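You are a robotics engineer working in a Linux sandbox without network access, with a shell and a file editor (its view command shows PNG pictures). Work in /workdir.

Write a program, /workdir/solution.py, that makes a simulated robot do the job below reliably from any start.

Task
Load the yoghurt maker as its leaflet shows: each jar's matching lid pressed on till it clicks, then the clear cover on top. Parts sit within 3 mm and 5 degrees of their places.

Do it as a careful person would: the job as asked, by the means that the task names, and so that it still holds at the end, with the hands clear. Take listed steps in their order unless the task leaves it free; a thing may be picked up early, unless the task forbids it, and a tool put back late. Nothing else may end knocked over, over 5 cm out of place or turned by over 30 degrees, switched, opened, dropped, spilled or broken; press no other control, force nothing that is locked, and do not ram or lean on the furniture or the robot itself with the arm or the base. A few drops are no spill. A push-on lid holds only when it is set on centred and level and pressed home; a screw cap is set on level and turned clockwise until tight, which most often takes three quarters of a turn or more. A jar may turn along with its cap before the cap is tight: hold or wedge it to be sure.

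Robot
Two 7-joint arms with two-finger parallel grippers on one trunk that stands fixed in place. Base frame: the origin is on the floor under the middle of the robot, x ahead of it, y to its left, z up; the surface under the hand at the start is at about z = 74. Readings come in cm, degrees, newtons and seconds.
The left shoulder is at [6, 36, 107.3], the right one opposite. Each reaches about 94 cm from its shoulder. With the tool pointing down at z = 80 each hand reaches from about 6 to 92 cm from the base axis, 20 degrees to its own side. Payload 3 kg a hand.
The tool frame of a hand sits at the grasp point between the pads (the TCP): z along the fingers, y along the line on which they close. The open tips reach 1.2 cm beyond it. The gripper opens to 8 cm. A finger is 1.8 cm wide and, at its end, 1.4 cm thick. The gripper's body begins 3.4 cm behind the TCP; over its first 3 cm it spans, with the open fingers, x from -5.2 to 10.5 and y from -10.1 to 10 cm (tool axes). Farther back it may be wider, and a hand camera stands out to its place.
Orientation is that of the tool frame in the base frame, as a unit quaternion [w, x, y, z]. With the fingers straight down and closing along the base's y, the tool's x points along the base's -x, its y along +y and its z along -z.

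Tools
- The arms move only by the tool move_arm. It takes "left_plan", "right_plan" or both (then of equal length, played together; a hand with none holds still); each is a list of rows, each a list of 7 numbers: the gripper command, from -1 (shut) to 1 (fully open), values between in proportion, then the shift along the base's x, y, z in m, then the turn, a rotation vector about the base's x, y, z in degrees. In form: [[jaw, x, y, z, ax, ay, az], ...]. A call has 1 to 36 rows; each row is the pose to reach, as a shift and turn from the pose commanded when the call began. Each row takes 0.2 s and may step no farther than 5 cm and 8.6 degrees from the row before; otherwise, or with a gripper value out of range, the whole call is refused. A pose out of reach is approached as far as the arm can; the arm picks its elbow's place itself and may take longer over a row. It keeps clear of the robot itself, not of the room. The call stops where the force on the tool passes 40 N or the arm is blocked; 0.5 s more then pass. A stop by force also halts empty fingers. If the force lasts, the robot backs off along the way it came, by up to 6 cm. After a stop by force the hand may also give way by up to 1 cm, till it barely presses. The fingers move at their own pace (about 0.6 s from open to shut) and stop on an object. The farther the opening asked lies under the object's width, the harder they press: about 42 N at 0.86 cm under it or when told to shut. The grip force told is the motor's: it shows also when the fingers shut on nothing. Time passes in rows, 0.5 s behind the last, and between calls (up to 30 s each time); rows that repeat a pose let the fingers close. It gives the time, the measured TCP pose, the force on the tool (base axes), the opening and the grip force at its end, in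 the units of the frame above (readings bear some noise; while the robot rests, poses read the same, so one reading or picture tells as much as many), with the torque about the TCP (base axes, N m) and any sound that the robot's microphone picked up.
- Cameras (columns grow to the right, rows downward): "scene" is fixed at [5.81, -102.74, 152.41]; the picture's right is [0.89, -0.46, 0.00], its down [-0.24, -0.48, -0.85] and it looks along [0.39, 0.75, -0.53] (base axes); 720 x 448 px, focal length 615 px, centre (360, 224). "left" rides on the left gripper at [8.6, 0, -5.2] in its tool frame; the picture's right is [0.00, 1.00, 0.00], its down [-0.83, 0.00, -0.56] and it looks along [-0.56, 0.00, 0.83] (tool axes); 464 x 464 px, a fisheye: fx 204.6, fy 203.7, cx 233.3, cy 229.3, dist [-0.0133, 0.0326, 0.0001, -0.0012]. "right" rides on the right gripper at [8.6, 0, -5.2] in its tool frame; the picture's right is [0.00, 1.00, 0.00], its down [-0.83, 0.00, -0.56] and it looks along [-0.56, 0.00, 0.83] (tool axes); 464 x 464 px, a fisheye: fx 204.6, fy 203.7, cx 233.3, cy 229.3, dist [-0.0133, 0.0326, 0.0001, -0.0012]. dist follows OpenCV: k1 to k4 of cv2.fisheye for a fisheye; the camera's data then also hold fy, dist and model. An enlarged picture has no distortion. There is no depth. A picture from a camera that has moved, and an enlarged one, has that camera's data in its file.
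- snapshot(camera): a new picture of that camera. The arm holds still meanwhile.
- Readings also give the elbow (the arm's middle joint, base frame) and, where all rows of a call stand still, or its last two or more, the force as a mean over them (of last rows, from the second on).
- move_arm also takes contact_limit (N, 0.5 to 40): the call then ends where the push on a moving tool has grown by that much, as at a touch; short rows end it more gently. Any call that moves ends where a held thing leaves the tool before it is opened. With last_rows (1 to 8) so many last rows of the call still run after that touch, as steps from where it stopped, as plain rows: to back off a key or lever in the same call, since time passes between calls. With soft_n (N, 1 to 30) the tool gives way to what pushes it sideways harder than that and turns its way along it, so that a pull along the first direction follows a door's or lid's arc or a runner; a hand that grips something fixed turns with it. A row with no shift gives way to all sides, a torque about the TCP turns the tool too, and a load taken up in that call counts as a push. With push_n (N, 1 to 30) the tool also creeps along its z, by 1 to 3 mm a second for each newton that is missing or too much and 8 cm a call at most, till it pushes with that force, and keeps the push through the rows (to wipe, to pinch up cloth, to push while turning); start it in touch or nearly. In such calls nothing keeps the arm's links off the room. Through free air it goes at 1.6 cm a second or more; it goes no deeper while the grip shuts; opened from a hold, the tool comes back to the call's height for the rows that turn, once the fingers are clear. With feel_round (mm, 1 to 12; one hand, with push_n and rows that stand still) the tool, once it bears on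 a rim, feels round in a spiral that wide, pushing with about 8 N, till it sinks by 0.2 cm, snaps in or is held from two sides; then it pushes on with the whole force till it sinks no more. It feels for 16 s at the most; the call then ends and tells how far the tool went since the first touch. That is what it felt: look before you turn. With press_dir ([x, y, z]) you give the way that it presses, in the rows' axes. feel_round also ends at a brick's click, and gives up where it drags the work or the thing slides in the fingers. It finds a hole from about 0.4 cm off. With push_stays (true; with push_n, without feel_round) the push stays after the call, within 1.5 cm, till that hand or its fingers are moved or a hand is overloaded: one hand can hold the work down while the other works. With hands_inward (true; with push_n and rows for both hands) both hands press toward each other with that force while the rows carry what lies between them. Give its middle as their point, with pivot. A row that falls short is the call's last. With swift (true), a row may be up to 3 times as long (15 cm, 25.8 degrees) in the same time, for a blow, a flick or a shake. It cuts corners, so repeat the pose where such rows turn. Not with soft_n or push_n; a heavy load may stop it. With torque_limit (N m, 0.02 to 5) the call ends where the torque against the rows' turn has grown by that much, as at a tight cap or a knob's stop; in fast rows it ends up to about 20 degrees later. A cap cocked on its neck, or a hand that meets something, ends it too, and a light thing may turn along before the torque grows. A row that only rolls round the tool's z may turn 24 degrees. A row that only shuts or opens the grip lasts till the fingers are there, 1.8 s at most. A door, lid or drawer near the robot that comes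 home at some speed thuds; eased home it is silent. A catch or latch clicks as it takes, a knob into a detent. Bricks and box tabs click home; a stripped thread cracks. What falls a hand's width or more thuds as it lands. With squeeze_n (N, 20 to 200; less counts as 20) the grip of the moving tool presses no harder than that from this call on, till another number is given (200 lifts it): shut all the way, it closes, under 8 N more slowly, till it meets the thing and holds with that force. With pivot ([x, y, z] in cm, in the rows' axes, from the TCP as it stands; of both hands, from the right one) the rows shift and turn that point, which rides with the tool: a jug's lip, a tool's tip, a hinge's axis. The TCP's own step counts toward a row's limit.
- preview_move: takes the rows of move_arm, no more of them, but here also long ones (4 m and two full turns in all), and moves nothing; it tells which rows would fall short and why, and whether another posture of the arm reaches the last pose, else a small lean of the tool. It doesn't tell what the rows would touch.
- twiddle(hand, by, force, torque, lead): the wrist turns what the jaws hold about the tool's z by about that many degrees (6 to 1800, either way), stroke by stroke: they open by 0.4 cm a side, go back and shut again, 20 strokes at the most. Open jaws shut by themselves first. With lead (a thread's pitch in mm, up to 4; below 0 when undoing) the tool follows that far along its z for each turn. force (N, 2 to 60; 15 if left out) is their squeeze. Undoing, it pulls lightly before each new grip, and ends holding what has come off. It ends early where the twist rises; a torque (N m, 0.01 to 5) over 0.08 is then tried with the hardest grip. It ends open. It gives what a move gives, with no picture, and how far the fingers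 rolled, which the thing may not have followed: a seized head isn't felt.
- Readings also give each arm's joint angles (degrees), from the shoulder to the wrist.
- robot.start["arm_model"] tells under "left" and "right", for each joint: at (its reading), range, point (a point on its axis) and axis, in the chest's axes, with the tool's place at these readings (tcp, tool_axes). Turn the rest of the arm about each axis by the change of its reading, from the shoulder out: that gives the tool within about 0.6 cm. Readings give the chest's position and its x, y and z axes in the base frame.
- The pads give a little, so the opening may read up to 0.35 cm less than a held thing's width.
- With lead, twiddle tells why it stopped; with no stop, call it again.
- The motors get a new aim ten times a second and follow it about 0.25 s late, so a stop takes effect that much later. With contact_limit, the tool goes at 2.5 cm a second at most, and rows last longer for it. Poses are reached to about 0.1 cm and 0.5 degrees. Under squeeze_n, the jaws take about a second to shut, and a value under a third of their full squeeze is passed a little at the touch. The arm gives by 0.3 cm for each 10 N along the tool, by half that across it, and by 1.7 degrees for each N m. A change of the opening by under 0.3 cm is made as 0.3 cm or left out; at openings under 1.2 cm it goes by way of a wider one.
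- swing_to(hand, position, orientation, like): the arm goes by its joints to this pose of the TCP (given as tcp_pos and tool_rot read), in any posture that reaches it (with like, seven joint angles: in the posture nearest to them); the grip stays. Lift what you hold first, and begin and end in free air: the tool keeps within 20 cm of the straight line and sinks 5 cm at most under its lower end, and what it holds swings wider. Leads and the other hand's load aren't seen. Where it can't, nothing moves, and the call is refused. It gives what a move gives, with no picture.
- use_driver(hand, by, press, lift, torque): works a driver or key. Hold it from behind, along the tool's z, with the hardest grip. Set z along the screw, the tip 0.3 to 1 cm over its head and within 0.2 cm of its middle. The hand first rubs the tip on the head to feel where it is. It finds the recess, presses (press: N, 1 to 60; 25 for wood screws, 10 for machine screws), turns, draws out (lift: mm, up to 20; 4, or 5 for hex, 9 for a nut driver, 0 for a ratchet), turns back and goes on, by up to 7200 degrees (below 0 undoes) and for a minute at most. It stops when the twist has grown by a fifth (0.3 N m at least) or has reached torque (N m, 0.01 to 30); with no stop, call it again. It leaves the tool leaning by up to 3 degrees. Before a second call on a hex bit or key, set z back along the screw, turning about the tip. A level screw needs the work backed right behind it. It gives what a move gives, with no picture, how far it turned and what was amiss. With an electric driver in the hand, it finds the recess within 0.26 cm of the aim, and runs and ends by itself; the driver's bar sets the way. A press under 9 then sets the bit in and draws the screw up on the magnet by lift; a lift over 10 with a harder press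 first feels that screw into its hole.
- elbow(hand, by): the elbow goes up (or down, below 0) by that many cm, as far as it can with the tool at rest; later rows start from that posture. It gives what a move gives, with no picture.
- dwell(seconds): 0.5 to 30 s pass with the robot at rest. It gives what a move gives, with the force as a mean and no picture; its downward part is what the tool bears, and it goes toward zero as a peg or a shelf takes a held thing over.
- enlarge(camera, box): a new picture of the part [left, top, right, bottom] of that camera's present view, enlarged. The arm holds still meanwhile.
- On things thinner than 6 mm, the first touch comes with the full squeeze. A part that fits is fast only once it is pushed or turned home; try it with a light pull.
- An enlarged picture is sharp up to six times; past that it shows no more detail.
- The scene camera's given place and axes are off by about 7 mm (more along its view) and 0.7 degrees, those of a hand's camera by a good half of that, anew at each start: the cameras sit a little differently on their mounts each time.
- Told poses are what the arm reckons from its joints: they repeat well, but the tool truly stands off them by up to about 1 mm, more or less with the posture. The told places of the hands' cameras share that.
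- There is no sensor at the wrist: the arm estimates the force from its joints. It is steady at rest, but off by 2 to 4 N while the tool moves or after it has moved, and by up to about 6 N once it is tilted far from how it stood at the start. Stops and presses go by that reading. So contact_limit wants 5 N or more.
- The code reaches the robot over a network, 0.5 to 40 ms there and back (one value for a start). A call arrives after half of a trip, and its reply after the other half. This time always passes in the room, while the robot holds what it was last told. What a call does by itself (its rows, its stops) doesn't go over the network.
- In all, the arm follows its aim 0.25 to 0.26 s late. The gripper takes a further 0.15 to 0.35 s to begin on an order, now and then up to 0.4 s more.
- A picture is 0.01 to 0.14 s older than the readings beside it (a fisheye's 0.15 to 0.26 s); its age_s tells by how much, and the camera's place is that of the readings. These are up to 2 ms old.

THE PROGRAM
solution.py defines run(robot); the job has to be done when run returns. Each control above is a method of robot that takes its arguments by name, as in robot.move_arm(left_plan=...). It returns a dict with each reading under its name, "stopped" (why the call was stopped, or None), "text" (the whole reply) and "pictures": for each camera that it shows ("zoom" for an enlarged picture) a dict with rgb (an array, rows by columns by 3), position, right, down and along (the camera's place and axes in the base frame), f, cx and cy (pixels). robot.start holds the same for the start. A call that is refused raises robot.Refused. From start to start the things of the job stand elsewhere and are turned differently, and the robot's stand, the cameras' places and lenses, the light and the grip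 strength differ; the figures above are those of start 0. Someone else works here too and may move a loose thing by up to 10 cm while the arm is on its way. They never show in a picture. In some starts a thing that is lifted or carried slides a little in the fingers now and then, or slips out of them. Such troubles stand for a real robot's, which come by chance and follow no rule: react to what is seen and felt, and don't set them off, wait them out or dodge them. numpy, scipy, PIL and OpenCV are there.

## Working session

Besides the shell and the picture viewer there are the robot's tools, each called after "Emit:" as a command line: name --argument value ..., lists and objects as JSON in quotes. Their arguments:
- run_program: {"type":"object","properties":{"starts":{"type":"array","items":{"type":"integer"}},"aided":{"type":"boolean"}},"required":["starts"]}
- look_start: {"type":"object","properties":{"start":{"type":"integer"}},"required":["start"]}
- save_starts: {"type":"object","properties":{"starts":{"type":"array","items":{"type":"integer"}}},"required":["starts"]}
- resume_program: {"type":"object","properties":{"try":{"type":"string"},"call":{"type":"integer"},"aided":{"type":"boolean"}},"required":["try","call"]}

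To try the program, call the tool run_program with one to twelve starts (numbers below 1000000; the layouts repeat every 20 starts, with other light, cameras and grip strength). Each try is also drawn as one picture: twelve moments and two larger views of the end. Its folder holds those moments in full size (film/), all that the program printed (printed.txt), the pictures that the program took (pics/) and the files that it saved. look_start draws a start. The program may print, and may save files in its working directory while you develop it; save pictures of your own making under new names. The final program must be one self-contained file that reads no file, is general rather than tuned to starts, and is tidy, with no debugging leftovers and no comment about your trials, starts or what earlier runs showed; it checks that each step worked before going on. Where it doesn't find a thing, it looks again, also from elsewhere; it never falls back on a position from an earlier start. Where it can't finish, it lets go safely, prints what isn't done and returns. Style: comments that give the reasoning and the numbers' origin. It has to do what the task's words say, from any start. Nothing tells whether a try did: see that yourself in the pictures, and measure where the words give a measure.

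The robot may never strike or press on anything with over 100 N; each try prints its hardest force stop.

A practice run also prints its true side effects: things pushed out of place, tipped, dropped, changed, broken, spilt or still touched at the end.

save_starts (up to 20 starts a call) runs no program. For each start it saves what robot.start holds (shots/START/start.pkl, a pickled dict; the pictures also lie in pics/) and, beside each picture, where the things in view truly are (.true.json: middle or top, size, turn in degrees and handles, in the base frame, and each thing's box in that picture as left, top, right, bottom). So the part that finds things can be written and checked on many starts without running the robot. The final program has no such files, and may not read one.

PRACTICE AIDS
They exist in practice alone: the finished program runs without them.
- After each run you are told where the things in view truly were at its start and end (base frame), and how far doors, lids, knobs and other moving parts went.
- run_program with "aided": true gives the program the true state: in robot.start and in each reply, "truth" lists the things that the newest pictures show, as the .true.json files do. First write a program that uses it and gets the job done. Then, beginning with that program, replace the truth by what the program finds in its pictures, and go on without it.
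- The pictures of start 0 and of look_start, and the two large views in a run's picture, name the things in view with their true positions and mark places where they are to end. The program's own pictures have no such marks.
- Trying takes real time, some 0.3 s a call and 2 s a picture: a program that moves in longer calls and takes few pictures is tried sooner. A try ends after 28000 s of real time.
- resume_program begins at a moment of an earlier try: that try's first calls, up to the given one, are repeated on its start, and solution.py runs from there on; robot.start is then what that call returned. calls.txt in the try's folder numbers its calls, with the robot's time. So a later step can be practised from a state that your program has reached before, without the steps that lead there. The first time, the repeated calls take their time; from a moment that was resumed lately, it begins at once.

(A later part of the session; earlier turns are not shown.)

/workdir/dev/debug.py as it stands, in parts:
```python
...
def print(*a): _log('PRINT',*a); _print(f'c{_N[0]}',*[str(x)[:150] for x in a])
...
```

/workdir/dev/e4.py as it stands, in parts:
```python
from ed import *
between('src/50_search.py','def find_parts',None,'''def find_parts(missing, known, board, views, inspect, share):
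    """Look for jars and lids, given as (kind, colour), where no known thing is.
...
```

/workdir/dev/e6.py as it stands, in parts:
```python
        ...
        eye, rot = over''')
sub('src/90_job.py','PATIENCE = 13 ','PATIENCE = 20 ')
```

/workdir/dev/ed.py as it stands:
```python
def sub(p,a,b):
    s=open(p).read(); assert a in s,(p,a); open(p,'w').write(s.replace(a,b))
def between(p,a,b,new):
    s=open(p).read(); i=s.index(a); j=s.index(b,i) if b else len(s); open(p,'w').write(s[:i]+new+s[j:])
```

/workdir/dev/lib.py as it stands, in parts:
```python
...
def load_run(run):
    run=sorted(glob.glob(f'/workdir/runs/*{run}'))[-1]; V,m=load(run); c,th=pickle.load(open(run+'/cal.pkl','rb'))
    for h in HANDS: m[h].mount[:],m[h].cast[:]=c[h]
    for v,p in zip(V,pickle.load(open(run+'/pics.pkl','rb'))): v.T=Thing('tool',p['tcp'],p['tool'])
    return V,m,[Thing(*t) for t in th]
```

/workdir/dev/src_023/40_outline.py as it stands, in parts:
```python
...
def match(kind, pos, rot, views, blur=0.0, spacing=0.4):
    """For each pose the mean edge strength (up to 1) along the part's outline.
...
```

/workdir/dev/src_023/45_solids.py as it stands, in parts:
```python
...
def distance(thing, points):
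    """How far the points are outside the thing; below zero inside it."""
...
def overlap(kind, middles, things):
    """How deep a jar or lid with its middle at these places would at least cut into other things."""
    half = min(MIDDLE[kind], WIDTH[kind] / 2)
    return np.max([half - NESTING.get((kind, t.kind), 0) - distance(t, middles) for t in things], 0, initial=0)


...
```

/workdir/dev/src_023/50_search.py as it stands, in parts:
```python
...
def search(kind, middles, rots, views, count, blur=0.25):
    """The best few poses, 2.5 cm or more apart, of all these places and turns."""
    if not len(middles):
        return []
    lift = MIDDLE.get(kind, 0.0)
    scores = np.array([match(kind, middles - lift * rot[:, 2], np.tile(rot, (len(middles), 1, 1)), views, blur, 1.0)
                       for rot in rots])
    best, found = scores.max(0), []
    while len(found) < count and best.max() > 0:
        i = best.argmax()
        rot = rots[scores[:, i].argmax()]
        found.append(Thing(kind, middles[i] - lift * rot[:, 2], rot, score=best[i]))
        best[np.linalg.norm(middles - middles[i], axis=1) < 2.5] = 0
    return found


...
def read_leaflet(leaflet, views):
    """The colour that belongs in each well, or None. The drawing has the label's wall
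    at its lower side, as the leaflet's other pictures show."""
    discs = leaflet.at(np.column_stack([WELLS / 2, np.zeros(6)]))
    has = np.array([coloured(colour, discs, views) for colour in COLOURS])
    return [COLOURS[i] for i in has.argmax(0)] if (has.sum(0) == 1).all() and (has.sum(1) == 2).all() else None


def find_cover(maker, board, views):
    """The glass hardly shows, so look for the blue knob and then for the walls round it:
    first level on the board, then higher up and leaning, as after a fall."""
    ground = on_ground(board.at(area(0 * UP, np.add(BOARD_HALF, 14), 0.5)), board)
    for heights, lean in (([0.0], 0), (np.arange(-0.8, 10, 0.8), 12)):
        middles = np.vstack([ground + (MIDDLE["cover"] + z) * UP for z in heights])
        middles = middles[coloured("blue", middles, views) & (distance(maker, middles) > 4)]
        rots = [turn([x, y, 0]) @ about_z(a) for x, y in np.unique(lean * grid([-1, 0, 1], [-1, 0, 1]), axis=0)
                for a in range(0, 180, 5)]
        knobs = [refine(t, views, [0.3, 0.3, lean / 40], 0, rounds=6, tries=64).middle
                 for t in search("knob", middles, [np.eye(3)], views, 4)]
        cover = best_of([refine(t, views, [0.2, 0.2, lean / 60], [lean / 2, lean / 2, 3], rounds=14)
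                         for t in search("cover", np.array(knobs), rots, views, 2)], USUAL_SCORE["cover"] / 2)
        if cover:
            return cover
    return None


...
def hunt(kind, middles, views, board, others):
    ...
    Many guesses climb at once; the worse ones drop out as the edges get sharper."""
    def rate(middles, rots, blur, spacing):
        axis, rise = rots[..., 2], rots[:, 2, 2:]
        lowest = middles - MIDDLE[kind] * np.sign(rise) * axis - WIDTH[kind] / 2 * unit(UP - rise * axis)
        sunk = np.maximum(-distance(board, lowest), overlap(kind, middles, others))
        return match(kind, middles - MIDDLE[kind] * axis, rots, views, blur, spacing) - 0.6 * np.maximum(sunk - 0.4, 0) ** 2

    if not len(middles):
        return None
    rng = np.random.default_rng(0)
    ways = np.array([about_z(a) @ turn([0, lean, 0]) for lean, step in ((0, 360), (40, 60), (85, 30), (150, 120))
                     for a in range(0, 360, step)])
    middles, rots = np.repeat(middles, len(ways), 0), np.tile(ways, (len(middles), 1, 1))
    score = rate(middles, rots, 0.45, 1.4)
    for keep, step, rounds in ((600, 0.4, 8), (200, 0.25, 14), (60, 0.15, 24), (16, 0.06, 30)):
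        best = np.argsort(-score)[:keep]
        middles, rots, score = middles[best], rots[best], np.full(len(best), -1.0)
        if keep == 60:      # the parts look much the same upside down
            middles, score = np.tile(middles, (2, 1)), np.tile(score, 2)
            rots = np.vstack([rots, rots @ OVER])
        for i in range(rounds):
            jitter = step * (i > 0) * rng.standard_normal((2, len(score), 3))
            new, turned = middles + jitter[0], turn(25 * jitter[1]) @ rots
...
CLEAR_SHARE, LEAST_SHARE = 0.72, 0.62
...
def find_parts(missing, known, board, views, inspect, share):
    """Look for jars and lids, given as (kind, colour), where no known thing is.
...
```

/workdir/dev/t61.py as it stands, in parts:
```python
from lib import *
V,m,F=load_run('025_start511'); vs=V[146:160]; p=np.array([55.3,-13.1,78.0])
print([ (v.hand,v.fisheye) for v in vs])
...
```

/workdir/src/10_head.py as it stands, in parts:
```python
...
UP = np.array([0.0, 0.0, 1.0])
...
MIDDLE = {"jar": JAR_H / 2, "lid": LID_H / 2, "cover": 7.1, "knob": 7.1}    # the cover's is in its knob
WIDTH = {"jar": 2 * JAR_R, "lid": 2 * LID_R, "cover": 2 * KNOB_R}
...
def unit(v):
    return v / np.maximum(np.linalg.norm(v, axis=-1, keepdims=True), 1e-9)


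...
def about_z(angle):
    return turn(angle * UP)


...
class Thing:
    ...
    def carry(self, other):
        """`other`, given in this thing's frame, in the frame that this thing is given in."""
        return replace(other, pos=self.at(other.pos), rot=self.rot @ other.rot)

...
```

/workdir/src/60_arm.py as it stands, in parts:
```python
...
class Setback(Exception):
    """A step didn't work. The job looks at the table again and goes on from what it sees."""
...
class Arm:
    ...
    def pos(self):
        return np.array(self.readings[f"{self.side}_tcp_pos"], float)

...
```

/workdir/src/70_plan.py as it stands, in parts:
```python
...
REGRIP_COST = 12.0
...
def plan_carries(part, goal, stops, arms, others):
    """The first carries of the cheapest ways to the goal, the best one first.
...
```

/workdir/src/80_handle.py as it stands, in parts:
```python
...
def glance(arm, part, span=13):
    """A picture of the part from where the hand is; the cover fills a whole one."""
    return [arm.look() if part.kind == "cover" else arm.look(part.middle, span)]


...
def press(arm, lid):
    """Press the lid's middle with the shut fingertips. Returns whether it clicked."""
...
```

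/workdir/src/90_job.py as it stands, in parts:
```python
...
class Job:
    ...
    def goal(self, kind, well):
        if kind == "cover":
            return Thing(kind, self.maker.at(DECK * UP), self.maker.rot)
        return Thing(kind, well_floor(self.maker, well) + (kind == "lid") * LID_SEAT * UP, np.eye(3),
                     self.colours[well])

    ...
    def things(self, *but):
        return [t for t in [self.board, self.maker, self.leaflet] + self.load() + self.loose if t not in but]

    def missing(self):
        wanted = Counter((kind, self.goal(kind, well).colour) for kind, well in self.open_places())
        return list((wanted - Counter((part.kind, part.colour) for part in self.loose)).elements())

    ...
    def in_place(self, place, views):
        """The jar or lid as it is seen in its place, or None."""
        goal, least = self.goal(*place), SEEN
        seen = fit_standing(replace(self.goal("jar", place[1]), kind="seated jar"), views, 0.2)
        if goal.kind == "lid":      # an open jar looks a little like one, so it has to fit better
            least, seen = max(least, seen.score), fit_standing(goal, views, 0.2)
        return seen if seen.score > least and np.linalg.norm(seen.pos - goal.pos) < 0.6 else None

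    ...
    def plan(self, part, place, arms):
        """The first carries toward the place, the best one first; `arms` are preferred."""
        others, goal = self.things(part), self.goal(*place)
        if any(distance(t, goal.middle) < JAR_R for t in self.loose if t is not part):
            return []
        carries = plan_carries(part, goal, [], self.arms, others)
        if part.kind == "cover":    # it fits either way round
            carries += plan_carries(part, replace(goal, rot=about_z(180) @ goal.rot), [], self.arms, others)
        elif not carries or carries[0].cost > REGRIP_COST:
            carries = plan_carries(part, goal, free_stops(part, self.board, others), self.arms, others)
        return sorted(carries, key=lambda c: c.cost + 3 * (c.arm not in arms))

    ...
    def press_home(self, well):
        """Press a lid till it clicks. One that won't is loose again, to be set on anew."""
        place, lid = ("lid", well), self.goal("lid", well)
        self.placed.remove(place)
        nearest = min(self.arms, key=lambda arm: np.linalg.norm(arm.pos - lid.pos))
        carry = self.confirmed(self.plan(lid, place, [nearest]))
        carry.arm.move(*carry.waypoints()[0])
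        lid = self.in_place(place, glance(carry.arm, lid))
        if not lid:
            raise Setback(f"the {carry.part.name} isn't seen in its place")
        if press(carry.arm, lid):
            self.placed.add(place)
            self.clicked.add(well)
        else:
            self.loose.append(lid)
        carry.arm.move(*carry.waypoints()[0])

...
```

View /workdir/dev/a.png

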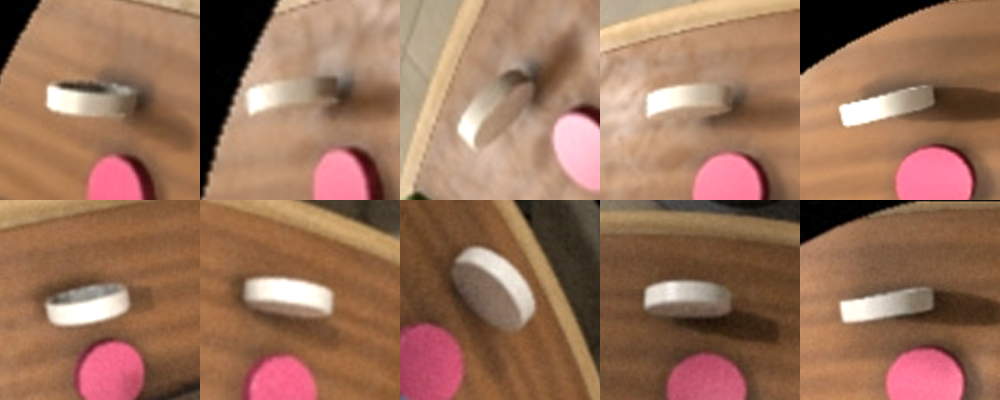

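```bash
cd /workdir && cat > /tmp/e.py <<'E'
import sys; sys.path.insert(0,'dev')
from ed import *
p='src/50_search.py'
between(p,'    def rate(middles, rots, blur, spacing):','    if not len(middles):\n        return None','''    def underground(middles, rots):
        axis, rise = rots[..., 2], rots[:, 2, 2:]
        lowest = middles - MIDDLE[kind] * np.sign(rise) * axis - WIDTH[kind] / 2 * unit(UP - rise * axis)
        return np.maximum(-distance(board, lowest), 0)

    def rate(middles, rots, blur, spacing):
        sunk = np.maximum(underground(middles, rots), overlap(kind, middles, others))
        return (match(kind, middles - MIDDLE[kind] * rots[..., 2], rots, views, blur, spacing)
                - 0.6 * np.maximum(sunk - 0.4, 0) ** 2)

''')
sub(p,'''    score = rate(middles, rots, 0.45, 1.4)
''','''    middles += underground(middles, rots)[:, None] * UP
    score = rate(middles, rots, 0.45, 1.4)
''')
E
python3 /tmp/e.py; cat > dev/t62.py <<'E'
from syn import *
V,m,F=load_run('025_start511'); j=Job(Rb); j.maker,j.board,j.leaflet=F; j.colours=read_leaflet(j.leaflet,V[:10]); print(j.colours)
for a in (146,181,222):
    vs=V[a:a+14]; j.placed={('jar',w) for w in range(6)}|{('lid',w) for w in range(6) if j.goal('lid',w).pos[0]>74}
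    j.loose=[find_cover(j.maker,j.board,vs)]; t=time.time()
    r=find_parts(j.missing(),j.things(j.board),j.board,vs,lambda g:(print('insp',g.name,g.middle,g.score),replace(g,score=0))[1],CLEAR_SHARE)
    print([(p.name,p.middle,round(p.lean),round(float(p.score),2)) for p in r],time.time()-t)
E
timeout 500 python3 dev/t62.py; ls dev/*.py | tr '\n' ' '; grep -l "find_parts" dev/t*.py
```

```text
['white', 'white', 'pink', 'pink', 'green', 'green']
[('pink lid', array([ 61.66, -12.58,  75.85]), 0, 0.75), ('green lid', array([ 50.93, -36.57,  75.85]), 0, 0.66), ('white lid', array([ 55.29, -14.  ,  77.98]), 90, 0.59)] 11.81625247001648
[('pink lid', array([ 61.65, -12.59,  75.85]), 0, 0.76), ('green lid', array([ 50.96, -36.59,  75.85]), 0, 0.7), ('white lid', array([ 55.26, -14.04,  77.97]), 91, 0.6)] 13.099127531051636
[('pink lid', array([ 61.66, -12.59,  75.85]), 0, 0.76), ('green lid', array([ 50.99, -36.58,  75.85]), 0, 0.7), ('white lid', array([ 55.28, -14.05,  77.97]), 91, 0.6)] 11.967687845230103
dev/base.py dev/cases.py dev/debug.py dev/dr.py dev/drops.py dev/e1.py dev/e2.py dev/e3.py dev/e4.py dev/e5.py dev/e50.py dev/e51.py dev/e52.py dev/e6.py dev/e7.py dev/ed.py dev/fitmaker.py dev/lib.py dev/lidlib.py dev/m.py dev/m2.py dev/probe2.py dev/probe_survey.py dev/show.py dev/sol_019.py dev/st.py dev/syn.py dev/t1.py dev/t10.py dev/t11.py dev/t12.py dev/t13.py dev/t14.py dev/t15.py dev/t16.py dev/t17.py dev/t18.py dev/t19.py dev/t2.py dev/t20.py dev/t21.py dev/t22.py dev/t23.py dev/t24.py dev/t25.py dev/t26.py dev/t27.py dev/t28.py dev/t29.py dev/t3.py dev/t30.py dev/t31.py dev/t32.py dev/t33.py dev/t34.py dev/t4.py dev/t40.py dev/t41.py dev/t42.py dev/t43.py dev/t44.py dev/t45.py dev/t46.py dev/t47.py dev/t48.py dev/t49.py dev/t5.py dev/t50.py dev/t51.py dev/t52.py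 dev/t53.py dev/t54.py dev/t55.py dev/t56.py dev/t57.py dev/t58.py dev/t59.py dev/t6.py dev/t60.py dev/t61.py dev/t62.py dev/t7.py dev/t8.py dev/t9.py dev/tile.py dev/v.py dev/vis.py dev/t28.py
dev/t62.py
```

```bash
cd /workdir && grep -v "untwist\|elbow" runs/025_start508/log.txt | awk '{c=substr($1,2)+0; if (c>=596 && c<=900) print}' | grep -v "TRUTH.*\(jar \[\|cover\|maker\)" | cut -c1-250 | head -80
```

```text
c596 p147 t853   standing <green lid [62.04 11.16 76.15] lean 20.6 yaw 126.3 s0.66>
c598 p147 t857 take <hold <green lid [1.04 0.   1.52] lean 145.2 yaw 109.0 s0.69> gap 5.5 F33.4>
c599 p147 t858   TRUTH green jar lid [62.00, 11.40, 88.10] -52.00 20
c600 p147 t861   TRUTH green jar lid [81.50, 11.80, 83.80] -61.00 15
c602 p148 t863 PRINT Looking again: DROP green lid
c658 p162 t923 fit_maker <maker [75.97 18.19 75.24] lean 0.0 yaw -76.5 s0.90>
c658 p162 t923 find_cover <cover [76.33 -9.12 75.2 ] lean 0.0 yaw 99.8 s0.66>
c658 p162 t923 take_stock None [<cover [76.33 -9.12 75.2 ] lean 0.0 yaw 99.8 s0.66>, <pink lid [ 64.47 -11.26  75.2 ] lean 0.0 yaw 0.0 s0.81>, <white lid [61.91  8.75 75.2 ] lean 0.0 yaw 0.0 s0.80>, <green lid [ 55.06 -22.17  75.2 ] lean 0.0 yaw 0.0 
c662 p162 t935 confirmed <carry left green lid [81.46 11.63 84.28] [-60.  20.  -0.] -> [81.46 11.63 84.28] [-60.  20.  -0.] c3.9>
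c664 p163 t939   standing <green seated jar [81.27 11.74 77.44] lean 0.0 yaw 0.0 s0.28>
c664 p163 t939   standing <green lid [81.5  11.66 82.54] lean 0.0 yaw 0.0 s0.26>
c664 p163 t939 PRINT Looking again: the green lid isn't seen in its place
c717 p177 t997 fit_maker <maker [75.96 18.16 75.24] lean 0.0 yaw -76.5 s0.84>
c717 p177 t997 find_cover <cover [76.36 -9.14 75.2 ] lean 0.0 yaw 99.9 s0.66>
c717 p177 t997 take_stock None [<cover [76.36 -9.14 75.2 ] lean 0.0 yaw 99.9 s0.66>, <pink lid [ 64.48 -11.28  75.2 ] lean 0.0 yaw 0.0 s0.81>, <white lid [61.92  8.74 75.2 ] lean 0.0 yaw 0.0 s0.79>, <green lid [ 55.08 -22.19  75.2 ] lean 0.0 yaw 0.0 
c721 p177 t1008 confirmed <carry left green lid [81.43 11.82 84.18] [-130.  -10.    0.] -> [81.43 11.82 84.18] [-130.  -10.    0.] c6.0>
c723 p178 t1014   standing <green seated jar [81.53 12.14 77.44] lean 0.0 yaw 0.0 s0.32>
c723 p178 t1014   standing <green lid [81.54 11.62 82.54] lean 0.0 yaw 0.0 s0.31>
c723 p178 t1014 PRINT Looking again: the green lid isn't seen in its place
c776 p192 t1074 fit_maker <maker [75.96 18.17 75.24] lean 0.0 yaw -76.5 s0.89>
c776 p192 t1074 find_cover <cover [76.34 -9.13 75.2 ] lean 0.0 yaw 99.8 s0.66>
c776 p192 t1074 take_stock None [<cover [76.34 -9.13 75.2 ] lean 0.0 yaw 99.8 s0.66>, <pink lid [ 64.47 -11.27  75.2 ] lean 0.0 yaw 0.0 s0.80>, <white lid [61.92  8.75 75.2 ] lean 0.0 yaw 0.0 s0.80>, <green lid [ 55.05 -22.18  75.2 ] lean 0.0 yaw 0.0
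c780 p192 t1086   reply preview_move  [left hand would fall short: row 3, 4, 5, 6, 7, 8, 9, 10, 11, 12, 13, 14, 15 (row 3: joint 7 at its end (1 is at the shoulder); short by 1.7 cm and 29.0 degrees; another posture of the arm reaches the ]
c781 p192 t1086   reply preview_move  [left hand would fall short: row 3, 4, 5, 6, 7, 8, 9, 10, 11, 12, 13, 14, 15 (row 3: joint 7 at its end (1 is at the shoulder); short by 2.0 cm and 35.0 degrees; another posture of the arm reaches the ]
c782 p192 t1086 confirmed <carry left green lid [81.53 11.73 84.28] [-10.  20.   0.] -> [81.53 11.73 84.28] [-10.  20.   0.] c8.1>
c784 p193 t1090   standing <green seated jar [81.32 11.77 77.44] lean 0.0 yaw 0.0 s0.30>
c784 p193 t1090   standing <green lid [81.5  11.75 82.54] lean 0.0 yaw 0.0 s0.31>
c784 p193 t1090 PRINT Looking again: the green lid isn't seen in its place
c837 p207 t1146 fit_maker <maker [75.96 18.17 75.24] lean 0.0 yaw -76.5 s0.88>
c837 p207 t1146 find_cover <cover [76.33 -9.13 75.2 ] lean 0.0 yaw 99.8 s0.67>
c837 p207 t1146 take_stock None [<cover [76.33 -9.13 75.2 ] lean 0.0 yaw 99.8 s0.67>, <pink lid [ 64.45 -11.27  75.2 ] lean 0.0 yaw 0.0 s0.81>, <white lid [61.89  8.75 75.2 ] lean 0.0 yaw 0.0 s0.79>, <green lid [ 55.05 -22.19  75.2 ] lean 0.0 yaw 0.0
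c841 p207 t1159   reply preview_move  [left hand would fall short: row 3, 4, 5, 6, 7, 8, 9, 10, 11, 12, 13, 14, 15 (row 3: joint 7 at its end (1 is at the shoulder); short by 1.7 cm and 30.0 degrees; another posture of the arm reaches the ]
c842 p207 t1159   reply preview_move  [left hand would fall short: row 3, 4, 5, 6, 7, 8, 9, 10, 11, 12, 13, 14, 15 (row 3: joint 7 at its end (1 is at the shoulder); short by 2.0 cm and 36.0 degrees; another posture of the arm reaches the ]
c843 p207 t1159   reply preview_move  [left hand would fall short: row 3, 4, 5, 6, 7, 8, 9, 10, 11, 12, 13, 14, 15 (row 3: joint 7 at its end (1 is at the shoulder); short by 1.9 cm and 33.0 degrees; another posture of the arm reaches the ]
c844 p207 t1159   reply preview_move  [left hand would fall short: row 3, 4, 5, 6, 7, 8, 9, 10, 11, 12, 13, 14, 15 (row 3: joint 7 at its end (1 is at the shoulder); short by 1.8 cm and 32.0 degrees; another posture of the arm reaches the ]
c845 p207 t1159 confirmed <carry left green lid [81.36 11.76 84.04] [70. -0.  0.] -> [81.36 11.76 84.04] [70. -0.  0.] c9.2>
c847 p208 t1163   standing <green seated jar [81.28 11.8  77.44] lean 0.0 yaw 0.0 s0.29>
c847 p208 t1163   standing <green lid [81.5  11.76 82.54] lean 0.0 yaw 0.0 s0.37>
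c849 p208 t1166   TRUTH green jar lid [81.30, 11.80, 83.30] -61.00 0
c850 p208 t1172   reply move_arm stopped in row 26 (left hand): the force on the tool changed by as much as was asked; the  [heard: snap]
c850 p208 t1172   TRUTH green jar lid [81.40, 11.70, 83.20] -61.00 0
c850 p208 t1172 press True
c852 p208 t1174 confirmed <carry left white lid [61.89  8.75 76.7 ] [ 0. -0.  0.] -> [70.56 24.59 84.04] [50. -0.  0.] c0.8>
c858 p210 t1179   standing <white lid [61.9   8.75 75.2 ] lean 0.0 yaw 0.0 s0.67>
c858 p210 t1179 fit_closely <white lid [61.9   8.75 75.2 ] lean 0.0 yaw 0.0 s0.67>
c859 p210 t1179 confirmed <carry left white lid [61.9   8.75 76.7 ] [ 0. -0.  0.] -> [70.56 24.59 84.04] [50. -0.  0.] c0.8>
c863 p211 t1187   standing <white lid [61.87  8.77 75.2 ] lean 0.0 yaw 0.0 s0.75>
c865 p211 t1190   TRUTH white jar lid [61.90, 8.80, 75.90] 11.00 0
c865 p211 t1190 take <hold <white lid [-0.02  0.    1.48] lean 179.9 yaw -179.8 s0.67> gap 5.44 F33.2>
c866 p211 t1192   TRUTH white jar lid [61.90, 8.80, 88.40] 11.00 0
c867 p211 t1195   TRUTH white jar lid [70.50, 24.60, 88.30] 61.00 0
c868 p212 t1195 measure None <white lid [ 0.01 -0.    1.46] lean 179.8 yaw -179.8 s0.68> <white lid [70.51 24.58 87.68] lean 0.2 yaw 49.6 s0.68> 5.44
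c869 p213 t1195   standing <white seated jar [70.54 24.68 77.44] lean 0.0 yaw 0.0 s0.59>
c869 p213 t1195 aim <white lid [70.54 24.68 82.54] lean 0.0 yaw 0.0 s0.00>
c870 p213 t1196   TRUTH white jar lid [70.50, 24.70, 88.40] 61.00 0
c871 p213 t1198   TRUTH white jar lid [70.50, 24.70, 85.20] 61.00 0
c873 p213 t1204   reply move_arm stopped in row 19 (left hand): the force on the tool changed by as much as was asked; the  []
c873 p213 t1204   TRUTH white jar lid [70.70, 24.70, 83.30] 61.00 0
c873 p213 t1204 lower None <white lid [70.66 24.66 82.66] lean 0.1 yaw 49.8 s0.68> [70.66 24.67 84.12] 5.44
c874 p213 t1205   TRUTH white jar lid [70.60, 24.70, 83.30] 61.00 0
c876 p214 t1206   standing <white seated jar [70.45 24.5  77.44] lean 0.0 yaw 0.0 s0.23>
c876 p214 t1206   standing <white lid [70.63 24.72 82.54] lean 0.0 yaw 0.0 s0.56>
c877 p214 t1206 confirmed <carry left white lid [70.54 24.68 84.04] [50. -0.  0.] -> [70.54 24.68 84.04] [50. -0.  0.] c1.1>
c879 p215 t1208   standing <white seated jar [70.41 24.47 77.44] lean 0.0 yaw 0.0 s0.26>
c879 p215 t1208   standing <white lid [70.63 24.72 82.54] lean 0.0 yaw 0.0 s0.59>
c882 p215 t1216   reply move_arm stopped in row 23 (left hand): the force on the tool changed by as much as was asked; the  [heard: snap]
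c882 p215 t1216   TRUTH white jar lid [70.60, 24.70, 83.20] 61.00 0
c882 p215 t1216   TRUTH pink jar lid [79.60, 19.00, 83.20] 55.00 0
c882 p215 t1216 press True
c884 p215 t1217 confirmed <carry left pink lid [ 64.5  -11.26  76.77] [10.  5.  0.] -> [72.33 17.42 84.12] [50.  5.  0.] c1.1>
c890 p217 t1223   standing <pink lid [ 64.49 -11.29  75.2 ] lean 0.0 yaw 0.0 s0.70>
c890 p217 t1223 fit_closely <pink lid [ 64.49 -11.29  75.2 ] lean 0.0 yaw 0.0 s0.70>
c891 p217 t1223 confirmed <carry left pink lid [ 64.55 -11.28  76.77] [10.  5.  0.] -> [72.33 17.42 84.12] [50.  5.  0.] c1.1>
c895 p218 t1230   standing <pink lid [ 64.48 -11.28  75.2 ] lean 0.0 yaw 0.0 s0.73>
c897 p218 t1234   TRUTH pink jar lid [64.50, -11.30, 75.80] 3.00 0
c897 p218 t1234 take <hold <pink lid [ 0.23 -0.    1.59] lean 174.8 yaw -169.7 s0.70> gap 5.47 F32.8>
c898 p218 t1236   TRUTH pink jar lid [64.40, -11.30, 88.20] 3.00 0
c899 p218 t1239   TRUTH pink jar lid [72.30, 17.30, 88.20] 43.00 0
c900 p219 t1239 measure None <pink lid [ 0.25 -0.02  1.63] lean 174.7 yaw -169.6 s0.68> <pink lid [72.33 17.34 87.54] lean 0.4 yaw 39.7 s0.68> 5.47
```

```bash
cd /workdir && cat > /tmp/e.py <<'E'
import sys; sys.path.insert(0,'dev')
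from ed import *
p='src/90_job.py'
sub(p,'''        lid = self.in_place(place, glance(carry.arm, lid))
        if not lid:
            raise Setback(f"the {carry.part.name} isn't seen in its place")
        if press(carry.arm, lid):
''','''        seen = self.in_place(place, glance(carry.arm, lid))
        if seen and press(carry.arm, seen):
''')
sub(p,"One that won't is loose again","One that won't, or sits askew, is loose again")
E
python3 /tmp/e.py; grep -v "untwist\|elbow\|standing" runs/025_start510/log.txt | awk '{c=substr($1,2)+0; if (c>=935 && c<=1240) print}' | grep -v "TRUTH.*\(jar \[\|cover\|maker\)" | cut -c1-250 | head -60; ls runs/025_start510 runs/025_start510/film
```

```text
c935 p232 t1396 confirmed <carry right pink lid [ 51.55 -23.04  76.7 ] [20. -0.  0.] -> [64.42  0.06 83.96] [-40.  -0.   0.] c0.7>
c941 p234 t1401 fit_closely <pink lid [ 51.55 -23.    75.2 ] lean 0.0 yaw 0.0 s0.71>
c942 p234 t1401 confirmed <carry right pink lid [ 51.55 -23.    76.7 ] [20. -0.  0.] -> [64.42  0.06 83.96] [-40.  -0.   0.] c0.7>
c948 p235 t1412 take <hold <pink lid [-0.03 -0.    1.52] lean 179.4 yaw -159.9 s0.71> gap 5.5 F34.7>
c949 p235 t1414   TRUTH pink jar lid [51.60, -23.00, 88.30] -91.00 1
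c950 p235 t1416   reply move_arm stopped in row 5 (right hand): the held thing left the tool; the commanded pose is now the [heard: thud]
c950 p235 t1416   TRUTH pink jar lid [53.00, -20.30, 75.80] -64.00 0
c950 p235 t1416 PRINT Looking again: stopped in row 5 (right hand): the held thing left the tool; the commanded pose is now the measured one
c1005 p249 t1476 fit_maker <maker [68.15 -0.14 75.16] lean 0.0 yaw -90.4 s0.88>
c1005 p249 t1476 find_cover <cover [ 67.96 -26.35  75.2 ] lean 0.0 yaw 89.5 s0.60>
c1005 p249 t1476 hunt <lid [ 85.12 -48.6   73.58] lean 2.5 yaw 155.4 s0.53>
c1005 p249 t1476 hunt <lid [67.94 -3.28 81.53] lean 56.1 yaw -115.3 s0.38>
c1011 p251 t1491 fit_closely <green lid [ 85.12 -48.6   73.58] lean 2.5 yaw 155.4 s0.00>
c1011 p251 t1491 inspect <green lid [ 85.12 -48.6   73.58] lean 2.5 yaw 155.4 s0.00> from <green lid [ 85.12 -48.6   73.58] lean 2.5 yaw 155.4 s0.53>
c1011 p251 t1491 hunt <lid [ 84.66 -47.96  74.17] lean 4.4 yaw -30.3 s0.40>
c1011 p251 t1491 hunt <lid [67.94 -3.28 81.53] lean 56.1 yaw -115.3 s0.38>
c1017 p253 t1499 fit_closely <green lid [ 84.66 -47.96  74.17] lean 4.4 yaw -30.3 s0.00>
c1017 p253 t1499 inspect <green lid [ 84.66 -47.96  74.17] lean 4.4 yaw -30.3 s0.00> from <green lid [ 84.66 -47.96  74.17] lean 4.4 yaw -30.3 s0.40>
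c1017 p253 t1499 hunt <lid [ 85.34 -48.82  74.98] lean 37.3 yaw -149.5 s0.36>
c1017 p253 t1499 hunt <lid [67.94 -3.28 81.53] lean 56.1 yaw -115.3 s0.38>
c1023 p255 t1508 hunt <lid [68.   -3.29 81.48] lean 56.4 yaw -134.6 s0.54>
c1023 p255 t1508 fit_closely <green lid [67.98 -4.37 82.2 ] lean 123.6 yaw -115.1 s0.54>
c1023 p255 t1508 inspect <green lid [67.98 -4.37 82.2 ] lean 123.6 yaw -115.1 s0.54> from <green lid [67.94 -3.28 81.53] lean 56.1 yaw -115.3 s0.38>
c1023 p255 t1508 hunt <lid [ 85.34 -48.82  74.98] lean 37.3 yaw -149.5 s0.36>
c1023 p255 t1508 hunt <lid [71.94 -7.75 82.83] lean 10.4 yaw -157.8 s0.29>
c1029 p257 t1518 hunt <lid [ 85.39 -48.62  73.66] lean 7.0 yaw 24.7 s0.40>
c1029 p257 t1518 fit_closely <green lid [ 85.15 -48.51  75.3 ] lean 180.0 yaw -149.5 s0.38>
c1029 p257 t1518 inspect <green lid [ 85.15 -48.51  75.3 ] lean 180.0 yaw -149.5 s0.38> from <green lid [ 85.34 -48.82  74.98] lean 37.3 yaw -149.5 s0.36>
c1058 p265 t1551 hunt <lid [ 84.94 -48.43  73.75] lean 2.2 yaw 10.9 s0.49>
c1058 p265 t1551 hunt <lid [72.08 -7.82 81.93] lean 14.8 yaw -154.1 s0.41>
c1064 p267 t1563 fit_closely <green lid [ 84.94 -48.43  73.75] lean 2.2 yaw 10.9 s0.00>
c1064 p267 t1563 inspect <green lid [ 84.94 -48.43  73.75] lean 2.2 yaw 10.9 s0.00> from <green lid [ 84.94 -48.43  73.75] lean 2.2 yaw 10.9 s0.49>
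c1064 p267 t1563 hunt <lid [ 85.29 -48.82  74.79] lean 30.3 yaw 97.3 s0.35>
c1064 p267 t1563 hunt <lid [72.08 -7.82 81.93] lean 14.8 yaw -154.1 s0.41>
c1070 p269 t1574 hunt <lid [72.25 -7.51 81.96] lean 17.9 yaw 178.5 s0.41>
c1070 p269 t1574 fit_closely <green lid [71.96 -7.64 82.29] lean 9.3 yaw -157.0 s0.52>
c1070 p269 t1574 inspect <green lid [71.96 -7.64 82.29] lean 9.3 yaw -157.0 s0.52> from <green lid [72.08 -7.82 81.93] lean 14.8 yaw -154.1 s0.41>
c1070 p269 t1574 hunt <lid [ 85.29 -48.82  74.79] lean 30.3 yaw 97.3 s0.35>
c1070 p269 t1574 hunt <lid [67.96 -3.28 81.49] lean 56.7 yaw -88.1 s0.36>
c1076 p271 t1585 hunt <lid [67.96 -3.29 81.47] lean 56.1 yaw -155.8 s0.55>
c1076 p271 t1585 fit_closely <green lid [67.95 -4.37 82.19] lean 123.9 yaw -155.8 s0.55>
c1076 p271 t1585 inspect <green lid [67.95 -4.37 82.19] lean 123.9 yaw -155.8 s0.55> from <green lid [67.96 -3.28 81.49] lean 56.7 yaw -88.1 s0.36>
c1076 p271 t1585 hunt <lid [ 85.29 -48.82  74.79] lean 30.3 yaw 97.3 s0.35>
c1076 p271 t1585 hunt <lid [72.16 -7.87 81.82] lean 15.9 yaw 93.5 s0.39>
c1082 p273 t1596 hunt <lid [72.19 -7.5  81.97] lean 14.8 yaw -65.5 s0.39>
c1082 p273 t1596 fit_closely <green lid [71.96 -7.64 82.28] lean 9.1 yaw 94.9 s0.56>
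c1082 p273 t1596 inspect <green lid [71.96 -7.64 82.28] lean 9.1 yaw 94.9 s0.56> from <green lid [72.16 -7.87 81.82] lean 15.9 yaw 93.5 s0.39>
c1082 p273 t1596 take_stock None [<cover [ 67.96 -26.35  75.2 ] lean 0.0 yaw 89.5 s0.60>, <pink lid [ 53.04 -20.4   75.2 ] lean 0.0 yaw 0.0 s0.77>, <green lid [67.95 -4.37 82.19] lean 123.9 yaw -155.8 s0.55>] missing []
c1088 p275 t1602 fit_closely <pink lid [ 53.06 -20.38  75.2 ] lean 0.0 yaw 0.0 s0.69>
c1088 p275 t1602 inspect <pink lid [ 53.06 -20.38  75.2 ] lean 0.0 yaw 0.0 s0.69> from <pink lid [ 53.04 -20.4   75.2 ] lean 0.0 yaw 0.0 s0.77>
c1094 p277 t1607 hunt <lid [67.98 -3.27 81.44] lean 56.2 yaw -67.4 s0.55>
c1094 p277 t1607 fit_closely <green lid [67.96 -4.29 82.13] lean 124.3 yaw -156.3 s0.62>
c1094 p277 t1607 inspect <green lid [67.96 -4.29 82.13] lean 124.3 yaw -156.3 s0.62> from <green lid [67.95 -4.37 82.19] lean 123.9 yaw -155.8 s0.55>
c1094 p277 t1607 PRINT Looking again: no lid that is due was found where it can be gripped
c1146 p291 t1664 fit_maker <maker [68.16 -0.16 75.16] lean 0.0 yaw -90.3 s0.82>
c1146 p291 t1664 find_cover <cover [ 67.97 -26.37  75.2 ] lean 0.0 yaw 89.5 s0.59>
c1146 p291 t1664 hunt <lid [ 85.14 -48.62  73.68] lean 3.9 yaw 44.8 s0.53>
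c1146 p291 t1664 hunt <lid [67.95 -3.29 81.53] lean 55.8 yaw -105.1 s0.39>
c1152 p293 t1679 fit_closely <green lid [ 85.14 -48.62  73.68] lean 3.9 yaw 44.8 s0.00>
c1152 p293 t1679 inspect <green lid [ 85.14 -48.62  73.68] lean 3.9 yaw 44.8 s0.00> from <green lid [ 85.14 -48.62  73.68] lean 3.9 yaw 44.8 s0.53>
runs/025_start510:
cal.pkl
calls.txt
film
film.png
log.txt
pics
pics.pkl
printed.txt
solution.py

runs/025_start510/film:
00_0s.png
01_101s.png
02_206s.png
03_330s.png
04_646s.png
05_987s.png
06_1356s.png
07_1856s.png
08_2547s.png
09_2977s.png
10_3484s.png
11_3878s.png
```

```bash
cd /workdir && cat > /tmp/e.py <<'E'
import sys; sys.path.insert(0,'dev')
from ed import *
p='src/90_job.py'
sub(p,'''        if part.kind == "cover":    # it fits either way round
            carries += plan_carries(part, replace(goal, rot=about_z(180) @ goal.rot), [], self.arms, others)
        elif not carries or carries[0].cost > REGRIP_COST:
''','''        awkward = not carries or carries[0].cost > REGRIP_COST
        if awkward and part.kind == "cover":    # it fits the other way round too
            carries += plan_carries(part, replace(goal, rot=about_z(180) @ goal.rot), [], self.arms, others)
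        elif awkward:
''')
sub('src/50_search.py','''                for a in range(0, 180, 5)]''','''                for a in range(-180, 0, 5)]     # its front is taken to be the side toward the robot''')
E
python3 /tmp/e.py
cat > dev/shift.py <<'E'
# ---- pretend that the maker was moved (development only)
_br=Job.bring; _M=dict(done=set())
def _br2(s):
    r=_M.setdefault('rng',np.random.default_rng(int(s.arms[0].first_view.rgb.sum())%100000)); n=len(s.placed)
    if n in _M.setdefault('at',(int(r.integers(0,6)),int(r.integers(6,12)),12)) and n not in _M['done']:
        _M['done'].add(n); d=about_z(r.uniform(0,360))@[r.uniform(2,8),0,0]; a=r.uniform(-15,15)
        s.maker=replace(s.maker,pos=s.maker.pos+d,rot=about_z(a)@s.maker.rot); print('SHIFT',n,d,round(a))
    _br(s)
Job.bring=_br2
E
EXTRA="$(cat dev/shift.py)" dev/build.sh
```

```text
1742 solution.py
```

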